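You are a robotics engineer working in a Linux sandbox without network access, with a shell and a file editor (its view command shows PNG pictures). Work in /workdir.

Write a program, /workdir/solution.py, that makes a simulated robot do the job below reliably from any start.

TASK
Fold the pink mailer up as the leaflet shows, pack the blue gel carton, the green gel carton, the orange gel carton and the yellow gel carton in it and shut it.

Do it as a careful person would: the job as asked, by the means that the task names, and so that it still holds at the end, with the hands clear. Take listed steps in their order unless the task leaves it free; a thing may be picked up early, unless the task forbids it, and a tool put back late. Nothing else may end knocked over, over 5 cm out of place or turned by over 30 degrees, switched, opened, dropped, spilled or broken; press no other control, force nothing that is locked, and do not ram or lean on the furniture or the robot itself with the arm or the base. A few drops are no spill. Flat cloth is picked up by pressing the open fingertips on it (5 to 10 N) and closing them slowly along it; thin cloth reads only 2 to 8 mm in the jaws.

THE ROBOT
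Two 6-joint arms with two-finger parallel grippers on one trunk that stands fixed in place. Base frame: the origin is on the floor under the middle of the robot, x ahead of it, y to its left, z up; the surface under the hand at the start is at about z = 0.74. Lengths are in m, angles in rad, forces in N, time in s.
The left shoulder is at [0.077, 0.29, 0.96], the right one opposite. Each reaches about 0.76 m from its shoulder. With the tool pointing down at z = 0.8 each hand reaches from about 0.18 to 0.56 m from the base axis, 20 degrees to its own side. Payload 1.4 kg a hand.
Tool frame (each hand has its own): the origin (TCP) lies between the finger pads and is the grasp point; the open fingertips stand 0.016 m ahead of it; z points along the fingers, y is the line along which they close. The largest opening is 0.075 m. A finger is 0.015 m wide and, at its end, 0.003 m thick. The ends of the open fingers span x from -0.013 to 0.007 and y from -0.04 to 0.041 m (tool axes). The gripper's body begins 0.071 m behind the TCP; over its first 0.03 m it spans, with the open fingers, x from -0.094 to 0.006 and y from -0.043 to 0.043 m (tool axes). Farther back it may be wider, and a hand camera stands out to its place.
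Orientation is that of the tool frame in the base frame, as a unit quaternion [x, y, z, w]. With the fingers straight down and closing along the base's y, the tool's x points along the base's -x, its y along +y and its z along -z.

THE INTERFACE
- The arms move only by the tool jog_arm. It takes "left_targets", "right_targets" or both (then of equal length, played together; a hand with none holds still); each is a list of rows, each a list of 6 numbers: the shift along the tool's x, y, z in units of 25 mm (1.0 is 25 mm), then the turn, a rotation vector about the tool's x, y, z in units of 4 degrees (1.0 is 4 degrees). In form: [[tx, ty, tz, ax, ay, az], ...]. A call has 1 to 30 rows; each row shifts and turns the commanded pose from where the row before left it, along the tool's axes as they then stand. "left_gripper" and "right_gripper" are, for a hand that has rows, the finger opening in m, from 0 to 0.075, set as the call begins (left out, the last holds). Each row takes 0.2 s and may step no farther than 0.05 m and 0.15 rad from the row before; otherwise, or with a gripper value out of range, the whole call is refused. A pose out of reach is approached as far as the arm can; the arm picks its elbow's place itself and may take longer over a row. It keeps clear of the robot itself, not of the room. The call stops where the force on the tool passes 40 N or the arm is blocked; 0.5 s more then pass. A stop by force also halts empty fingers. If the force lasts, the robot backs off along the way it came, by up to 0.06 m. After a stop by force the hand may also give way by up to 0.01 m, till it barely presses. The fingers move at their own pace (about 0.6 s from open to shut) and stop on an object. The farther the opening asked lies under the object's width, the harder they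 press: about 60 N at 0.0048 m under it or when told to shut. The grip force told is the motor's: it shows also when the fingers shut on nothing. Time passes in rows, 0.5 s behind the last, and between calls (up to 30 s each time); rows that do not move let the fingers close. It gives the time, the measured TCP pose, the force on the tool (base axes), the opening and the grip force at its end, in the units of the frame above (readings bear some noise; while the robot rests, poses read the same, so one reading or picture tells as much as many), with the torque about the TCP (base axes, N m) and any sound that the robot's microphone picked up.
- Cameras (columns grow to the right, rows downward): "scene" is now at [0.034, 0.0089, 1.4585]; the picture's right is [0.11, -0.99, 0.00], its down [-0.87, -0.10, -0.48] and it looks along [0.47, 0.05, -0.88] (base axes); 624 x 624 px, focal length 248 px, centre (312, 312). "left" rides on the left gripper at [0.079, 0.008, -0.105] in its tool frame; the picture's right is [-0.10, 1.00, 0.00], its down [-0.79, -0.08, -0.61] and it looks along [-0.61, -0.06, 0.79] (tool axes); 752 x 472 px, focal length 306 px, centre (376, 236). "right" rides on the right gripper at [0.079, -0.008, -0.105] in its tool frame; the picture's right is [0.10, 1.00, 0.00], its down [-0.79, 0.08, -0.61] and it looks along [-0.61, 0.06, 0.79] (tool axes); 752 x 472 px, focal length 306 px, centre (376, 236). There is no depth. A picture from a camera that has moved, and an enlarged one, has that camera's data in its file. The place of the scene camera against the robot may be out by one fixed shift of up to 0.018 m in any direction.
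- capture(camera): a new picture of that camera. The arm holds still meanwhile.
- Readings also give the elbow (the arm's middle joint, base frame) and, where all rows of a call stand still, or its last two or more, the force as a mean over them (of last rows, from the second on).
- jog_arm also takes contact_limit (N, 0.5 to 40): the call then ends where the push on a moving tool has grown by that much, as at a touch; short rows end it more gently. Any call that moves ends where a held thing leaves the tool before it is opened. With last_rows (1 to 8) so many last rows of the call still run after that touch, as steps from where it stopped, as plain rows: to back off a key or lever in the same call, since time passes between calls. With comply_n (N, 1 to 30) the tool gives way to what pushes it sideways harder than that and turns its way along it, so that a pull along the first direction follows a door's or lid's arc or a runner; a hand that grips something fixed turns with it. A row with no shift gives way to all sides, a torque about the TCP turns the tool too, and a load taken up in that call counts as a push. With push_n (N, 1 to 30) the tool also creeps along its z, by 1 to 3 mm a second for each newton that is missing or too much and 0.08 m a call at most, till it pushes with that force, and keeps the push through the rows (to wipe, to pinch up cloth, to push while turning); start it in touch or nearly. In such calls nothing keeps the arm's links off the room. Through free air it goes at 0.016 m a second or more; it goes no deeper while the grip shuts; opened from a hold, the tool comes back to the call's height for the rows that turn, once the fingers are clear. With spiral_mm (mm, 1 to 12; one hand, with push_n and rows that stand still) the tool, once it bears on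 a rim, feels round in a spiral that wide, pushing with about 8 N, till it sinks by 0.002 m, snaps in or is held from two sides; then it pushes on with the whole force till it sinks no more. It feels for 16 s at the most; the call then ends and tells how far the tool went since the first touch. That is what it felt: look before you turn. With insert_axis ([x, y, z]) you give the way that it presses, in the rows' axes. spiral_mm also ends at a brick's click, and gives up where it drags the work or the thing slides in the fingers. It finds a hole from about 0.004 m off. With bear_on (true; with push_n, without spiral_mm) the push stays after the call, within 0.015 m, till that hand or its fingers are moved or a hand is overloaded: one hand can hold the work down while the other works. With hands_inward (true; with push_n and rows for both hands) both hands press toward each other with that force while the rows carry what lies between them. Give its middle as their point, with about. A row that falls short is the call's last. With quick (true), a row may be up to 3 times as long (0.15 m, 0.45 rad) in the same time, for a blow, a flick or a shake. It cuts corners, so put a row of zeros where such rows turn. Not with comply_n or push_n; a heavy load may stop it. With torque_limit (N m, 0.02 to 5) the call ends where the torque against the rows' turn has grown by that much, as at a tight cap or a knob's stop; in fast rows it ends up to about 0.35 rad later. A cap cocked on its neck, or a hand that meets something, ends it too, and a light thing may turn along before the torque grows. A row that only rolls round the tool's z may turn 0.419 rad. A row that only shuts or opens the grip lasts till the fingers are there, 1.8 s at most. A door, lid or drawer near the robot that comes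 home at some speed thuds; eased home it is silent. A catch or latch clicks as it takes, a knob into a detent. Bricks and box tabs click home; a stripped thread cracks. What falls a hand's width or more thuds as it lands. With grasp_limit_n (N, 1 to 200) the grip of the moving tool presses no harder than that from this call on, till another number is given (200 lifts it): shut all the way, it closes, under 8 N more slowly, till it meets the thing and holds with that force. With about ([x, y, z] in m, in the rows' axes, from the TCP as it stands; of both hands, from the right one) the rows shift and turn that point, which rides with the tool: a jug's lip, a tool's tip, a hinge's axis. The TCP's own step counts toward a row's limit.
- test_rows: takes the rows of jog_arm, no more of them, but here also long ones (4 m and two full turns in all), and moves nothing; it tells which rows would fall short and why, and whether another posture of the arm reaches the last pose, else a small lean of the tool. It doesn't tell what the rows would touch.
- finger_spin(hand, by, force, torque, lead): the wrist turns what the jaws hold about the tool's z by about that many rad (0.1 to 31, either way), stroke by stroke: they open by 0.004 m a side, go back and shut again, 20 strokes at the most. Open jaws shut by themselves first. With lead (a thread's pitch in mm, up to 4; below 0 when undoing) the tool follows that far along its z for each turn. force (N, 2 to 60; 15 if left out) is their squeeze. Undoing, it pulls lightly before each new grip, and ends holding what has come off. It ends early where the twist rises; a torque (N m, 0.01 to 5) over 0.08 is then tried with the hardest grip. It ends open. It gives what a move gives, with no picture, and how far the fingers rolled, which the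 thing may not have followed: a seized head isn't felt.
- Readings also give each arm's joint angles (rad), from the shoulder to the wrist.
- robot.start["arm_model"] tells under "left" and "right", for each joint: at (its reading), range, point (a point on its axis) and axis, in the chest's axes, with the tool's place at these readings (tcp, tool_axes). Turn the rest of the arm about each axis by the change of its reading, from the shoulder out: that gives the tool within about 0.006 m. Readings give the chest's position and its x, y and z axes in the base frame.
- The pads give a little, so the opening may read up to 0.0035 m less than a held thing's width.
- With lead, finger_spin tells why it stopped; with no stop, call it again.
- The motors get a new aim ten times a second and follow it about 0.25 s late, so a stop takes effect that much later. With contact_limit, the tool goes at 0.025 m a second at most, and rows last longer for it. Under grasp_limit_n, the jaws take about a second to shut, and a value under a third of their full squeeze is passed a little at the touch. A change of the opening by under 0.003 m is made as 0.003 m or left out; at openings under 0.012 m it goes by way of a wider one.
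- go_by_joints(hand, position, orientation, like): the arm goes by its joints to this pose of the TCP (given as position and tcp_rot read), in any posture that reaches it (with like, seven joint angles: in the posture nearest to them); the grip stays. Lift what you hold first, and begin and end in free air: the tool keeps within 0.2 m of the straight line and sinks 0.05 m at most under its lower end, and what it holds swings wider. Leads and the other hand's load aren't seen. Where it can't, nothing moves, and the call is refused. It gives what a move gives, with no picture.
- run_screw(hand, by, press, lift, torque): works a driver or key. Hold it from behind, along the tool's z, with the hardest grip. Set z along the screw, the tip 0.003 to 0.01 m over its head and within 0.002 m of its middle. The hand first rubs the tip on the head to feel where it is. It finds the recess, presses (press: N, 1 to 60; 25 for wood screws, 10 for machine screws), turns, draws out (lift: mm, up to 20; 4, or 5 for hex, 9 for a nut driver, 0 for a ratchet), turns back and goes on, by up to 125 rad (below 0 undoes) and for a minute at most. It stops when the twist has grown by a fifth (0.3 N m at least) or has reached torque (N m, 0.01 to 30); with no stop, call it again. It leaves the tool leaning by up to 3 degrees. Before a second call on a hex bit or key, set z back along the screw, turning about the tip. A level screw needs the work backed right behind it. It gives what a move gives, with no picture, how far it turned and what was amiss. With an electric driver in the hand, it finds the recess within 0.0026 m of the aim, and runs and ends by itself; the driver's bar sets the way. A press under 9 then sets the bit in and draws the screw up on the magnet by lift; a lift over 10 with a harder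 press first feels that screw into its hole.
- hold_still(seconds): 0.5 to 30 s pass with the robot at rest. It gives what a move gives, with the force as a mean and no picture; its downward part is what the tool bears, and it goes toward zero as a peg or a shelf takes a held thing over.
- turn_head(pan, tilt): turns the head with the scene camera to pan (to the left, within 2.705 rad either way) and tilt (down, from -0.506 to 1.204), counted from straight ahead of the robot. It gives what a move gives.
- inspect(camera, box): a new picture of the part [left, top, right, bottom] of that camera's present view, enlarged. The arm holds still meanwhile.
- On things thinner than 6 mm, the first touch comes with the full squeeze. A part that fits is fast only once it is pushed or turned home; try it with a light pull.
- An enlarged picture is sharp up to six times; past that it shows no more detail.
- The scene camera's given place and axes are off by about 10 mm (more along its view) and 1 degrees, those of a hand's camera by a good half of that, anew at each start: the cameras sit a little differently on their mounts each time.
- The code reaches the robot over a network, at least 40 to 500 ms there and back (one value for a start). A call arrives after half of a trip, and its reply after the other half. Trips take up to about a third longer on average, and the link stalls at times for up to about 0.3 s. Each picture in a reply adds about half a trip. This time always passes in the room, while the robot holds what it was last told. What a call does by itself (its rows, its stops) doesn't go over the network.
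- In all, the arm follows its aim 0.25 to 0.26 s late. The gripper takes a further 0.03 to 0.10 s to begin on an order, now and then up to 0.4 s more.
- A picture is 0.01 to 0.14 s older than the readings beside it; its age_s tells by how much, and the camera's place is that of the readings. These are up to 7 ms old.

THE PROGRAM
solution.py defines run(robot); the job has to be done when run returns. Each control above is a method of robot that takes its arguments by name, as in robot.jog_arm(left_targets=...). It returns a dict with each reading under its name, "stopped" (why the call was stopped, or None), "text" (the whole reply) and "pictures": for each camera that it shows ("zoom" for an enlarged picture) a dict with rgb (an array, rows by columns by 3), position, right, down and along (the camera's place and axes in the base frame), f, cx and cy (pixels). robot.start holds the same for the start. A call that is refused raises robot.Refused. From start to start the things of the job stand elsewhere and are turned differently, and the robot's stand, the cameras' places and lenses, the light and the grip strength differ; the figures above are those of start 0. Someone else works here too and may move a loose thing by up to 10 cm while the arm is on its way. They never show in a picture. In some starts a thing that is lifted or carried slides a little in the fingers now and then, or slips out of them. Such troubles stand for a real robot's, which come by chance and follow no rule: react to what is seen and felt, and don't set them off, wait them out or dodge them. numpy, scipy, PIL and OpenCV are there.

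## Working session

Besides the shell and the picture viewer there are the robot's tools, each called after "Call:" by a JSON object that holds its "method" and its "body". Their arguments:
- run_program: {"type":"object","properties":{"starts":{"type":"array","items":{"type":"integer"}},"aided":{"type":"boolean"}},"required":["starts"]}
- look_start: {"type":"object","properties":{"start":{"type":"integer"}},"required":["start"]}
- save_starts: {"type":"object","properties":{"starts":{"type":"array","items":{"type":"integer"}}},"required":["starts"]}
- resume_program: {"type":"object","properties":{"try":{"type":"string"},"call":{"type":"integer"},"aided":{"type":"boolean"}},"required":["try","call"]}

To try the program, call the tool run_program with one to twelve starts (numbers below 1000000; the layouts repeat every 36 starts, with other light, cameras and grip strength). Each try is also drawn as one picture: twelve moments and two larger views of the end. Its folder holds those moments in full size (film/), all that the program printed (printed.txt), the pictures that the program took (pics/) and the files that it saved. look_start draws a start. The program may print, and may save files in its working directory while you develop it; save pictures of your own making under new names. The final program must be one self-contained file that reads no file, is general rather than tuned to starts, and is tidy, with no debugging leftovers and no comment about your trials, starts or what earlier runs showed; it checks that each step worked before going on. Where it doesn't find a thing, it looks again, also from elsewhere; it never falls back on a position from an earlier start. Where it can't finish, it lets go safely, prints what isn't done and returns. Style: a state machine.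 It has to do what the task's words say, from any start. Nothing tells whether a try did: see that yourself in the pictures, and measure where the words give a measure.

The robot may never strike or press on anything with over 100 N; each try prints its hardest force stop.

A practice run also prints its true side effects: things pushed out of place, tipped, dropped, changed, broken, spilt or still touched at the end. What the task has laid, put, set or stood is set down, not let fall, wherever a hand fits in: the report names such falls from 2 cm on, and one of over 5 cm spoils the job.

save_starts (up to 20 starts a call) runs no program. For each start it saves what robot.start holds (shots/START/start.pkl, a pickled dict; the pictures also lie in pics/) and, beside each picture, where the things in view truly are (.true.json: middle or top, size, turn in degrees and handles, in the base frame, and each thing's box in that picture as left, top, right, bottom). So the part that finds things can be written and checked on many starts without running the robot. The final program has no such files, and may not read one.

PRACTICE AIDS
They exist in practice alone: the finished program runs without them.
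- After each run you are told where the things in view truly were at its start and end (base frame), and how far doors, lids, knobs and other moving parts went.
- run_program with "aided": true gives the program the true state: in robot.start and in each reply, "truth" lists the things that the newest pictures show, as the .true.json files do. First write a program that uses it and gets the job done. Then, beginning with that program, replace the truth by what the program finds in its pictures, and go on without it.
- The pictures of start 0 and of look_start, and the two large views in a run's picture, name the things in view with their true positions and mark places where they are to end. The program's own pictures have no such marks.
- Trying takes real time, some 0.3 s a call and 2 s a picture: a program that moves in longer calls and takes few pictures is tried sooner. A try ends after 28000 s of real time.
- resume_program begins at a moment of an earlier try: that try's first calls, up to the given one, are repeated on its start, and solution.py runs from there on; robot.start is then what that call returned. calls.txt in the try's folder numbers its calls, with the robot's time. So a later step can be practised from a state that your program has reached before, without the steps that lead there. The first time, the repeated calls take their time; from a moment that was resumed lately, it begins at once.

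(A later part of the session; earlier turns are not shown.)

```bash
cd /workdir && sed -n 328,345p src/60_hands.py && sed -n 1,42p src/38_steps.py && grep -n "def hold_track" -A32 src/37_moves.py && grep -n "TIPPING\|HOLD_PRESS" src/*.py
```

```text
            if load is not None and self.grips(arm):
                tcp, axes = arm.pose
                lower = joints_for(tcp - UP * (placed(load, tcp, axes)[:, 2].min() - TABLE - CARTON[2] / 2), axes, arm.side)
                if joint_room(lower) > 0:
                    with contextlib.suppress(Trouble):
                        self.slide(arm, [lower], 4.0, contact_limit=6)
            arm.opening = min(arm.gap + 10, 75.0)
            self.stay(arm, 3)
            self.draw_back(arm, 40.0)

    def clear(self):
        """Take both hands away from the mailer, beginning with the one that came last."""
        for arm in self.busy[::-1] + list(self.body.arms):
            self.park(arm)
        self.busy = []
# ---------------------------------------------------------------- the folding steps and their order


def with_holder(track, us, vs, may_tip=False):
    count = len(track.stations)
    shapes = [track.stations[k].mailer for k in (0, count // 3, count // 2, count - 5, count - 1)]
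    return track, hold_track(shapes, [(u, v) for u in us for v in vs], may_tip)


class Step(namedtuple('Step', 'kind side name', defaults=(0, None))):
    """One act of folding, on some side of the mailer or on a named panel."""

    def __str__(self):
        return f"{self.kind} ({self.name or SIDES.get(self.side, 'middle')})"

    def choices(self, angles):
        """The ways to do it: each a track for the working arm and, where the mailer has to be held, one for the other."""
        kind, side, name = self
        away = [-side * u for u in (70, 45, 20)], [-30, 0, 30]
        if kind == 'pry front':
            return [(pry_track(angles, 'front', 63.0, [-90.0, -60, -30, 30, 60, 90], top * DEG, 17.0, toll), None)
                    for top, toll in ((45, 0.0), (37, 2.0))]
        if kind == 'fold front':
            return [(front_track(angles, lead * DEG, OVERFOLD), None) for lead in (0, 15, 30, 45)]
        if kind == 'pry ear':
            return [(pry_track({**angles, 'back': 0.0}, name, 62.2, [85.0, 92, 100], 48 * DEG, 11.0), None)]
        if kind == 'raise back':
            return [with_holder(back_track(angles, side, 0.0, last * DEG, toll), away[0], [-20, 10, 25], True)
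                    for last, toll in ((76, 0.0), (62, 2.5))]
        if kind == 'press base':
            return [(hold_track([at_origin(angles)], [(u, v) for u in (-60, 0, 60) for v in (10, 25)], True), None)]
        if kind == 'fold back':
            return [(back_track(angles, side, lead * DEG, OVERFOLD - DEG), None) for lead in (0, 20)]
        if kind == 'pry side':
            return [(pry_track(angles, name, 60.8, [-12.0, 0, 12], 40 * DEG, 14.0), None),
                    (pry_track(angles, name, 63.6, [-35.0, 35], 40 * DEG, 14.0), None)]
        if kind == 'fold ear':
            return [with_holder(ear_track(angles, name, 150 * DEG), [-70, -35, 0, 35, 70], [-30, 0, 30])]
        if kind == 'lift side':
            return [with_holder(lift_track(angles, side, steepness), *away) for steepness in (1, 0.85)]
        if kind == 'curl side':
            return [(curl_track(angles, side, 83 * DEG), None)]
82:def hold_track(shapes, spots, may_tip=False):
83-    """The shut fingers press on the base while the mailer takes some shapes."""
84-    axes = np.tile(DOWNWARD, (len(spots), 1, 1))
85-    tips = np.repeat([(u, v, TABLE + BOARD) for u, v in spots], len(DOWNWARD), 0) + UP * tip_reach(axes, UP)
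86-    pressing = Station(shapes[0], tips, axes, force=-UP * HOLD_PRESS)
87-    pressing.allow_for(shapes[1:])
88-    above = Station(shapes[0].tipped() if may_tip else shapes[0], tips + UP * (25 + 30 * may_tip), axes, touch=False)
89-    return Track([above, Station(shapes[0], tips + UP * 2, axes), pressing, Station(shapes[-1], tips + UP * 25, axes, touch=False)])
90-
91-
92-def ear_names(side):
93-    return [f'{SIDES[side]} {wall} ear' for wall in ('front', 'back')]
94-
95-
96-def cinch_track(angles, side):
97-    """The slanted backs of the open fingers press on two ears and close, which stands the front and back walls up."""
98-    mailer, ears, spots = at_origin(angles), ear_names(side), []
99-    for ear, end in zip(ears, (-1, 1)):
100-        edge = np.c_[np.array(EAR_SHAPE[3:5]) * (side, end), (0, 0)]
101-        spots.append(edge[0] + np.interp(44.0, end * mailer.point(ear, edge)[:, 1], (0, 1)) * (edge[1] - edge[0]))
102-    upright = {'front': 94 * DEG, 'back': 94 * DEG, **dict.fromkeys(ears, 92 * DEG)}
103-    sign, lean, swing = combinations([1, -1], np.array([32, 36, 40]) * DEG, np.array([-8, 0, 8]) * DEG)
104-    stations = []
105-    for share in np.linspace(0, 1, 6):
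106-        shape = mailer.folded({name: angles[name] + share * (angle - angles[name]) for name, angle in upright.items()})
107-        near, far = (shape.point(ear, spot) for ear, spot in zip(ears, spots))
108-        closing = unit((far - near) * (0, 1, 1))
109-        axes = about(2, swing) @ jaw_axes(closing, unit(closing * closing[2] - UP), sign, sign * lean)
110-        tips, gap = (near + far) / 2 + axes @ (TIP - FINGER_BACK), min(np.linalg.norm(far - near) - 14, 75.0)
111-        if not stations:
112-            stations = [Station(shape, tips + UP * 40, axes, gap, touch=False, cost=10 * (lean - 38 * DEG) ** 2 + 10 * swing ** 2),
113-                        Station(shape, tips + UP * 10, axes, gap, held=ears)]
114-        stations.append(Station(shape, tips, axes, gap, held=ears, force=-UP * CINCH_PRESS, spot=FINGER_BACK))
src/37_moves.py:4:TIPPING = 24 * DEG  # while the back wall is folded less than this, the lid may outweigh the base and tip it up
src/37_moves.py:5:HOLD_PRESS, CINCH_PRESS, SEAT_PRESS, DRAG_PRESS = 18.0, 11.0, 15.0, 8.0
src/37_moves.py:86:    pressing = Station(shapes[0], tips, axes, force=-UP * HOLD_PRESS)
src/37_moves.py:233:    below = 9 + 30 * np.sin(max(angles[ear], 0)) * (angles['back'] > TIPPING)
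src/38_steps.py:71:    if tipped and degrees['back'] > TIPPING / DEG:
src/38_steps.py:77:        if degrees['back'] > TIPPING / DEG:
src/53_follow.py:95:        starts += [(0, {**expected, 'back': share * TIPPING}, True) for share in (0.8, 0.4)]
src/58_planner.py:41:    origins, axes = frames_of(at_origin({**mailer.angles, 'back': mailer.angles['back'] * (mailer.angles['back'] > TIPPING)}))
```

```bash
cd /workdir && cat src/35_tracks.py && cat src/50_sight.py && sed -n 1,75p src/56_eyes.py; cat dev/c3.py dev/c4.py dev/c2.py
```

```text
# ---------------------------------------------------------------- tracks
# A track is a row of stations in the mailer's frame. Each station offers the same number of tool poses (ways); the
# planner picks one way for each station, changing between neighbouring ways only.

WANTED_JOINT_ROOM, LEAST_JOINT_ROOM, MOST_STRAIN = 0.3, 0.07, 0.16


def tool_grid():
    """Orientations of a tool that points down or aslant, and for each its neighbours."""
    ways = []
    for tilt in np.arange(0, 73, 12) * DEG:
        for heading in np.linspace(0, 2 * np.pi, max(1, round(28 * np.sin(tilt))), endpoint=False):
            lean = turn(tilt * np.array([np.cos(heading), np.sin(heading), 0]))
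            ways.append(lean @ about(2, np.arange(20) * np.pi / 10) @ about(1, np.pi))
    ways = np.concatenate(ways)
    quaternions = Rotation.from_matrix(ways).as_quat().astype('f4')
    nearness = abs(quaternions @ quaternions.T)
    neighbours = np.argsort(-nearness, axis=1)[:, :13]
    apart = 2 * np.arccos(np.minimum(np.take_along_axis(nearness, neighbours, 1), 1))
    return ways, neighbours, 3 * apart ** 2


GRID, GRID_NEIGHBOURS, GRID_STEP_COST = tool_grid()


def at_origin(angles):
    return Mailer.lying(0, 0, 0, angles)


def shortfall(value, wanted, least):
    """0 from the wanted value up, 1 at the least one and infinite below it."""
    return np.where(value >= least, (np.maximum(wanted - value, 0) / (wanted - least)) ** 2, np.inf)


class Station:
    """Tool poses to choose from, the mailer's shape meanwhile and the force that the fingertips are to exert."""

    def __init__(self, mailer, tips, axes, gap=0.0, touch=True, held=(), force=None, cost=0.0, spot=TIP):
        self.mailer, self.gap, self.touch, self.force = mailer, gap, touch, force
        self.axes, self.spot = axes, np.broadcast_to(spot, (len(axes), 3))
        self.tcp = tips - axes @ TIP
        self.cost = cost + np.zeros(len(axes))
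        self.allow_for([mailer], held)

    def allow_for(self, shapes, held=()):
        """Add what it costs that the hand comes near the card in any of some shapes."""
        ways = np.flatnonzero(np.isfinite(self.cost))
        room = [hand_room(shape, self.tcp[ways], self.axes[ways], self.gap, WANTED_ROOM, self.touch, held) for shape in shapes]
        self.cost[ways] += shortfall(np.min(room, axis=0), WANTED_ROOM, LEAST_ROOM)


class Plan:
    """One arm's way along a track."""

    def __init__(self, track, side, ways, q, cost):
        self.track, self.side, self.ways, self.q, self.cost = track, side, ways, q, cost

    def balls(self):
        return np.concatenate([arm_balls(q, self.side, station.gap) for q, station in zip(self.q, self.track.stations)])


class Track:
    def __init__(self, stations, neighbours=None, step_cost=None, **facts):
        count = len(stations[0].tcp)
        self.stations, self.facts = stations, facts
        self.neighbours = np.arange(count)[:, None] if neighbours is None else neighbours
        self.step_cost = np.zeros(self.neighbours.shape) if step_cost is None else step_cost
        self.cost = self.pruned(np.array([station.cost for station in stations]))

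    def pruned(self, cost):
        """The costs, with the ways ruled out that no chain through all stations uses."""
        for order in (range(len(cost)), range(len(cost) - 1, -1, -1)):
            for before, now in zip(order, order[1:]):
                cost[now][np.isinf(cost[before][self.neighbours]).all(1)] = np.inf
        return cost

    def shun(self, plans):
        """Make those ways dearer that are like the ways of some plans."""
        for plan in plans:
            for k, station in enumerate(self.stations):
                index = k * len(plan.ways) // len(self.stations)
                old, way = plan.track.stations[index], plan.ways[index]
                shifts, turns = station.tcp - old.tcp[way], (station.axes - old.axes[way]).reshape(-1, 9)
                self.cost[k] += 0.2 * np.exp(-((shifts / 40) ** 2).sum(1) - ((turns / 0.5) ** 2).sum(1))

    def solve(self, given, side, table, other=None):
        """The cheapest plan for one arm with the mailer where it lies (or, from a list, at each station), or None."""
        cost, postures = self.cost.copy(), np.zeros(self.cost.shape + (6,))
        mailers = given if isinstance(given, list) else [given] * len(cost)
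        for k, (station, mailer) in enumerate(zip(self.stations, mailers)):
            ways = np.flatnonzero(np.isfinite(cost[k] + (cost[k - 1][self.neighbours].min(1) if k else 0)))
            postures[k, ways] = joints_for(station.tcp[ways] @ mailer.axes.T + mailer.place * (1, 1, 0),
                                           mailer.axes @ station.axes[ways], side)
            cost[k] += shortfall(joint_room(postures[k]), WANTED_JOINT_ROOM, LEAST_JOINT_ROOM)
            if np.isinf(cost[k]).all():
                return None
        for k, station in enumerate(self.stations) if mailers is not given else ():
            corners = corners_of(given.folded(station.mailer.angles)) @ np.eye(3, 4)
            cost[k] += shortfall(SHELF.room(corners).min(), WANTED_ROOM, LEAST_ROOM)
        cost = self.pruned(cost)
        checked = np.zeros(cost.shape, bool)
        for breadth in (0.3, 1.0, 3.0, np.inf):
            through, ways = self.cheapest(cost)
            if ways is None or checked[np.arange(len(ways)), ways].all():
                break
            for k, station in enumerate(self.stations):
                new = np.flatnonzero(~checked[k] & (through[k] < through[k].min() + breadth))
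                if len(new):
                    cost[k, new] += self.arm_cost(station, new, Scene(mailers[k], table, other), side, postures[k, new])
                    checked[k, new] = True
        through, ways = self.cheapest(cost)
        if ways is None:
            return None
        return Plan(self, side, ways, postures[np.arange(len(ways)), ways], through[0].min() / len(ways))

    @staticmethod
    def arm_cost(station, ways, scene, side, q):
        """What it costs that the arm comes near things, and that a push comes near its limits or the table's edge."""
        shape = scene.mailer.folded(station.mailer.angles)
        room = np.minimum(scene.outer_room(q, side, station.gap, WANTED_ROOM),
                          card_room(shape, link_balls(arm_chain(q, side)[0]), WANTED_ROOM).min(1))
        cost = shortfall(room, WANTED_ROOM, LEAST_ROOM)
        if station.force is not None:
            command = q + spot_rates(q, side, station.spot[ways, None]) @ (shape.axes @ station.force) / STIFFNESS
            cost += shortfall(joint_room(command), 0.1, 0.04) + shortfall(-abs(command - q).max(1), -0.07, -MOST_STRAIN)
            cost += shortfall(trunk_room(placed(hand_balls(station.gap), *tool_pose(command, side))), WANTED_ROOM, LEAST_ROOM)
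            if station.force[2] < -4:
                tcp, axes = tool_pose(q, side)
                tips = tcp + apply(axes, TIP + np.outer([-0.5, 0.5], (0, station.gap, 0))[:, None])
                spots = np.where(tips[..., 2:] < TABLE + 10, tips, tcp + apply(axes, station.spot[ways]))
                cost += shortfall(scene.table.support(spots).min(0), 25.0, 6.0)
        return cost

    def cheapest(self, cost):
        """The cost of the best chain through each way of each station, and the best chain."""
        ahead, behind = cost.copy(), cost.copy()
        for k in range(1, len(cost)):
            behind[k] += (behind[k - 1][self.neighbours] + self.step_cost).min(1)
            ahead[-1 - k] += (ahead[-k][self.neighbours] + self.step_cost).min(1)
        if np.isinf(ahead[0]).all():
            return None, None
        ways = [ahead[0].argmin()]
        for k in range(1, len(cost)):
            near = self.neighbours[ways[-1]]
            ways.append(near[(ahead[k][near] + self.step_cost[ways[-1]]).argmin()])
        return ahead + behind - np.where(np.isinf(cost), 0, cost), np.array(ways)


def solve_pair(work, hold, mailer, side, table):
    """Plans for a working arm and for the other arm, which holds the mailer down; None if they don't fit together."""
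    first, holder = work.solve(mailer, side, table), hold.solve(mailer, -side, table)
    if not (first and holder):
        return None
    pairs = [(first, hold.solve(mailer, -side, table, first.balls()))]
    if not pairs[0][1] or pairs[0][1].cost > holder.cost + 0.3:
        pairs.append((work.solve(mailer, side, table, holder.balls()), holder))
    return min((pair for pair in pairs if all(pair)), key=lambda pair: pair[0].cost + pair[1].cost, default=None)
# ---------------------------------------------------------------- pictures

PLATFORM = np.array([(x, y, z) for x in (-110, 30, 175) for y in range(-440, 441, 20) for z in (TABLE + 60, 900)], float)


def camera_of(picture):
    """The place and axes of a picture's camera as the robot tells them."""
    axes = np.array([picture['right'], picture['down'], picture['along']], float).T
    return 1000 * np.array(picture['position'], float), Rotation.from_matrix(axes).as_matrix()


class View:
    """A picture, its camera's place and axes, and the part of it that the arms hide."""

    def __init__(self, picture, camera, arms=()):
        self.place, self.axes = camera
        self.focal, self.centre = picture['f'], np.array([picture['cx'], picture['cy']]) - 0.5
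        self.rgb = picture['rgb']  #DBG
        rgb = np.asarray(picture['rgb'], 'f4')
        red, green, blue = np.moveaxis(np.log(cv2.GaussianBlur(rgb, (0, 0), 0.8) + 12), -1, 0)
        self.red, self.blue, self.light = red - green, blue - green, (red + green + blue) / 3
        self.pink, self.dazzled = self.red + self.blue, red > np.log(248 + 12)
        self.rough = cv2.GaussianBlur(abs(np.log(rgb[..., 1] + 12) - cv2.medianBlur(green, 5)), (0, 0), 1.0)
        self.open = np.pad(np.ones(np.subtract(red.shape, 6), 'f4'), 3)
        for x, y, z, radius in arms:
            self.hide_ball(np.array([x, y, z]), radius)
        self.hide(PLATFORM)

    def hide(self, corners):
        """Rule out the part of the picture that a convex body covers."""
        corners = corners[(corners - self.place) @ self.axes[:, 2] > 8]
        if len(corners) > 2:
            cv2.fillConvexPoly(self.open, cv2.convexHull(self.pixels(corners).astype('i4')), 0)

    def hide_ball(self, middle, radius):
        distance = np.linalg.norm(middle - self.place)
        if distance > 1.2 * radius:
            around = np.linspace(0, 2 * np.pi, 16)
            ring = np.c_[np.cos(around), np.sin(around), 0 * around] @ tool_axes(middle - self.place, (0.1, 1, 0.2)).T
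            self.hide(middle + ring * radius / np.sqrt(1 - (radius / distance) ** 2))

    def seen_from(self, place, axes):
        view = copy.copy(self)
        view.place, view.axes = place, axes
        return view

    def pixels(self, points):
        local = (points - self.place) @ self.axes
        return self.centre + self.focal * local[..., :2] / np.maximum(local[..., 2:], 1e-3)

    def rays(self, pixels):
        return np.concatenate([(pixels - self.centre) / self.focal, np.ones(pixels.shape[:-1] + (1,))], -1) @ self.axes.T

    def on_level(self, points, height=TABLE):
        """The points at some height that lie behind or before some points."""
        rays = points - self.place
        return self.place + rays * (height - self.place[2]) / np.minimum(rays[..., 2:], -1e-6)

    def from_above(self, *layers):
        """Some layers of the picture, laid out on the cells of the ground."""
        pixels = self.pixels(Ground.POINTS)
        return [self.at(layer, pixels) for layer in layers]

    @staticmethod
    def at(layer, pixels):
        if not pixels.size:
            return np.zeros(pixels.shape[:-1], 'f4')
        return cv2.remap(layer, np.array(pixels, 'f4', ndmin=3, order='C'), None, cv2.INTER_LINEAR).reshape(pixels.shape[:-1])


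class Ground:
    """A grid of cells over the table."""

    CELL, CORNER, SHAPE = 4.0, np.array([0.0, -900.0]), (275, 450)
    POINTS = np.dstack([CORNER + CELL * np.moveaxis(np.indices(SHAPE), 0, -1), np.full(SHAPE, TABLE)])

    @classmethod
    def cells(cls, points):
        return (points[..., :2] - cls.CORNER) / cls.CELL

    @classmethod
    def index(cls, points):
        cells = np.clip(np.round(cls.cells(points)).astype(int), 0, np.subtract(cls.SHAPE, 1))
        return cells[..., 0], cells[..., 1]

    @classmethod
    def at(cls, layer, points):
        return layer[cls.index(points)]

    @classmethod
    def fill(cls, polygons):
        """The cells under some convex polygons."""
        mask = np.zeros(cls.SHAPE, 'u1')
        for polygon in polygons:
            corners = np.round(8 * cls.cells(polygon)[:, ::-1]).astype('i4')
            cv2.fillConvexPoly(mask, cv2.convexHull(corners), 1, shift=3)
        return mask


def grown(mask, cells):
    """A mask grown by some cells, or shrunk where their number is negative."""
    disc = cv2.getStructuringElement(cv2.MORPH_ELLIPSE, (2 * abs(cells) + 1,) * 2)
    return (cv2.dilate if cells > 0 else cv2.erode)(mask.astype('u1'), disc) > 0
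# ---------------------------------------------------------------- the cameras and their calibration

CALIBRATION_SPREAD = np.r_[[2 * DEG] * 6, [6.0] * 3, [0.6 * DEG] * 3]
ARM_NOISE = np.repeat([0.7, 0.2 * DEG], 3)
FAR_REACHES, NEAR_REACHES = (30, 20, 12, 8, 5, 3, 3), (12, 8, 5, 3, 3)


class Shot(namedtuple('Shot', 'arm reading picture camera hidden')):
    """A picture by a hand's camera."""

    def view(self):
        """The picture as seen from where that camera is now known to have been."""
        return View(self.picture, self.camera, self.hidden).seen_from(*self.arm.camera(self.arm.true(self.reading)))


class Eyes:
    """Takes pictures, and knows where the cameras truly are and how they show the wood."""

    def __init__(self, body):
        self.body, self.robot, self.camera, self.last, self.wood = body, body.robot, None, None, {}
        for arm in body.arms:
            tcp, axes = tool_pose(arm.reading, arm.side)
            place, camera_axes = camera_of(self.robot.start['pictures'][arm.name])
            arm.mount = (place - tcp) @ axes, axes.T @ camera_axes

    def hidden(self, carrier=None):
        balls = [arm.balls() + (0, 0, 0, 10) for arm in self.body.arms if arm is not carrier]
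        balls += [placed(arm.load, *arm.pose) + (0, 0, 0, 6) for arm in self.body.arms if arm.load is not None]
        if carrier:
            balls.append(placed(hand_balls(carrier.gap, FINE_FINGER) + (0, 0, 0, 5), *carrier.pose))
        return np.vstack(balls)

    def aim_head(self, pan):
        self.body.take(self.robot.turn_head(pan=pan, tilt=1.0))
        self.body.wait(1)
        self.camera = None

    def wide(self):
        picture = self.robot.capture(camera='scene')['pictures']['scene']
        self.camera = self.camera or camera_of(picture)
        self.last = View(picture, self.camera, self.hidden())
        return self.last

    def close(self, points, margin):
        """An enlarged picture of some points and what lies within a margin round them."""
        wide = self.last.seen_from(*self.camera)
        pixels = wide.pixels(np.reshape(points, (-1, 1, 3)) + margin * np.vstack([np.eye(2, 3), -np.eye(2, 3)])).reshape(-1, 2)
        full = min(wide.open.shape)
        size = int(np.clip(np.ptp(pixels, axis=0).max(), full / 6, full))
        left, top = np.clip((pixels.min(0) + pixels.max(0) - size) / 2, 0, full - size).astype(int).tolist()
        picture = self.robot.inspect(camera='scene', box=[left, top, left + size, top + size])['pictures']['zoom']
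        return View(picture, self.camera, self.hidden())

    def hand(self, arm):
        self.body.wait(0.5)
        picture = self.robot.capture(camera=arm.name)['pictures'][arm.name]
        return Shot(arm, arm.reading, picture, arm.camera(arm.q), self.hidden(arm))


def survey_postures(scene, arm, points, count):
    """Postures over the middle of the table, as unlike each other as can be, in which the hand's camera sees some points."""
    random = np.random.default_rng(count)
    q = arm.posture(random.uniform((250, -200, TABLE + 95), (560, 380, TABLE + 190), (6000, 3)), random.choice(GRID, 6000))
    q = q[joint_room(q) > 0.15]
    places, axes = arm.camera(q)
    local = (points - places[:, None]) @ axes
    seen = (abs(local[..., :2]) < local[..., 2:] * (1.1, 0.7)).all(-1) & ((local[..., 1] < 0) | (abs(local[..., 0]) > 0.6 * local[..., 2]))
    worth = seen * (places[:, 2:] - TABLE) / np.maximum(np.linalg.norm(local, axis=-1), 280) ** 3
    q = q[np.argsort(-worth.sum(1))[:len(q) // 5]]
    q = q[scene.room(q, arm.side, 0.0, 45.0) >= 45][:150]
    if len(q) < count:
        raise Trouble('no room to look from nearby')
    chosen, scale = [q[0]], np.array([2, 2, 1.5, 1, 1, 0.7])
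    while len(chosen) < count:
        chosen.append(q[np.linalg.norm((q[:, None] - chosen) * scale, axis=-1).min(1).argmax()])
from c2 import *
for run in sys.argv[1:]:
    M=meta(run); pics=pictures(run); n=0; seen=set()
    for call,name in pics:
        if 'zoom' not in name: continue
        Ls=[L for L in M['looks'] if L['call']<=call]
        if not Ls: continue
        L=Ls[-1]
        if not(L['state']=='pack' or len(Ls)==1) or call<=L['zoom'] or call>L['zoom']+8: continue
        nx=[x for x in M['looks'] if x['call']>call]
        m=Mailer.lying(*L['result']); p=load(run,name); v=View(p,L['camera'],L['hidden']); wood=L['wood']['scene']
        cs={c:Block(mid,CARTON,h) for c,(mid,h) in zip(L['colours'],L['cartons'])}
        cs.update({c:packed_carton(m,k) for k,c in enumerate(L['packed'])})
        for col,k in cs.items():
            px=v.pixels(box_corners(k))
            if px.min()<0 or px.max()>len(p['rgb']) or visible_share(v,m,k)<0.55: continue
            lev=k.middle[2]-18; mask=colour_mask(v,wood,col); a=find_carton(v,mask,lev,k); o=O.find_carton(v,wood,col,lev,m); f=find_carton(v,mask,lev); n+=1
            def far(x): return not x or abs((x.middle-k.middle)@k.axes)[0]>(14 if col in L['packed'] else 5) or abs((x.middle-k.middle)@k.axes)[1]>(8 if col in L['packed'] else 3) or abs(np.sin(x.heading-k.heading))>0.09
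            if far(a) or far(o) or far(f): print(run[-2:],name,col,'in'*(col in L['packed']),'old',diff(o,k),'| prior',diff(a,k),'| free',diff(f,k))
    print(run,n)
from c2 import *
ims=[]
for a in sys.argv[1:]:
    run,name=a.split(':'); M=meta(run); call=[c for c,n in pictures(run) if n==name][0]; L=([L for L in M['looks'] if L['call']<=call] or M['looks'])[-1]
    m=Mailer.lying(*L['result']); p=load(run,name); v=View(p,L['camera'],L['hidden']); wood=L['wood']['scene']; im=p['rgb'][...,::-1].copy(); mk=(im*0.35).astype('u1')
    for col,c in zip(COLOURS,((255,0,0),(0,255,0),(0,120,255),(0,255,255))):
        mask=colour_mask(v,wood,col); mk[mask]=c
        for f,cc in((find_carton(v,mask,TABLE+8),(0,0,255)),(O.find_carton(v,wood,col,TABLE+8,m),(255,255,255))):
            if f: cv2.polylines(mk,[cv2.convexHull(v.pixels(box_corners(f)).astype('i4'))],True,cc,1)
    ims.append(np.vstack([cv2.resize(x,(480,480),interpolation=cv2.INTER_AREA) for x in(im,mk)]))
cv2.imwrite('/tmp/a.png',np.hstack(ims))
import sys,os,time; sys.path.insert(0,'/workdir/dev')
from cm import *
import core_old as O
np.set_printoptions(suppress=True,precision=0,linewidth=200)
def pictures(run):
    calls=[int(l.split()[0]) for l in open(f'/workdir/runs/{run}/calls.txt') if l.split()[-1] in('capture','inspect')]
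    names=sorted([os.path.basename(f)[:-5] for f in glob.glob(f'/workdir/runs/{run}/pics/*.json') if not os.path.basename(f).startswith('000')],key=lambda n:int(n.split('_')[0]))
    if len(calls)!=len(names): print('mismatch',run,len(calls),len(names))
    return list(zip(calls[::-1],names[::-1]))[::-1]
def hand_view(run,name,M,L,start_mount):
    p=load(run,name); side=1 if 'left' in name else -1; arm=Arm(name.split('_')[1],side)
    pl,ax=camera_of(p); m=start_mount[arm.name]; R=ax@m[1].T; q=joints_for(pl-R@m[0],R,side)
    arm.offsets,arm.mount=L['arms'][side<0]; return p,arm.camera(arm.true(q))
def mounts(M):
    out={}
    for n,s in(('left',1),('right',-1)):
        a=Arm(n,s); a.read(M['start']); t,R=tool_pose(a.reading,s); pl,ax=camera_of(M['start']['pictures'][n]); out[n]=((pl-t)@R,R.T@ax)
    return out
def diff(f,k): return 'None' if not f else '%3.0f %3.0f %3.0f'%(*((f.middle-k.middle)@k.axes)[:2],((f.heading-k.heading)/DEG+90)%180-90)
if __name__=='__main__':
  for run in sys.argv[1:]:
    M=meta(run); mt=mounts(M); pics=pictures(run); notes=open(f'/workdir/runs/{run}/notes.txt').read().split('\n')
    cl=[(re.findall(r'== \w+ (\w+)',[x for x in notes[:i] if x.startswith('==')][-1])[0],l) for i,l in enumerate(notes) if l.startswith('   carton [')]
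    first=[L['call'] for L in M['looks'] if L['state']=='pack' or 'wing' in L['line']]
    if not first: continue
    for call,name in pics:
        if call<first[0] or not('left' in name or 'right' in name): continue
        nxt=[L for L in M['looks'] if L['call']>call]; L=[L for L in M['looks'] if L['call']<=call][-1]
        p,cam=hand_view(run,name,M,L,mt); v=View(p,cam); wood=L['wood'][name.split('_')[1]]; m=Mailer.lying(*L['result'])
        cs={c:Block(mid,CARTON,h) for c,(mid,h) in zip(L['colours'],L['cartons'])}
        if not cs: continue
        col=min(cs,key=lambda c:np.linalg.norm(v.pixels(cs[c].middle)-(376,140))); k=cs[col]
        if np.linalg.norm(k.middle-v.place)>260 or np.linalg.norm(v.pixels(k.middle)-(376,140))>200: continue
        lev=k.middle[2]-18; t=time.time(); mask=colour_mask(v,wood,col); a=find_carton(v,mask,lev,k); t=time.time()-t
        wrong=Block(k.middle+(14,-12,0),CARTON,k.heading+0.3)
        print(run[-2:],name,col,'old',diff(O.find_carton(v,wood,col,lev,m),k),'| prior',diff(a,k),'| free',diff(find_carton(v,mask,lev),k),'| wrong',diff(find_carton(v,mask,lev,wrong),k),'%.2f'%t)
```

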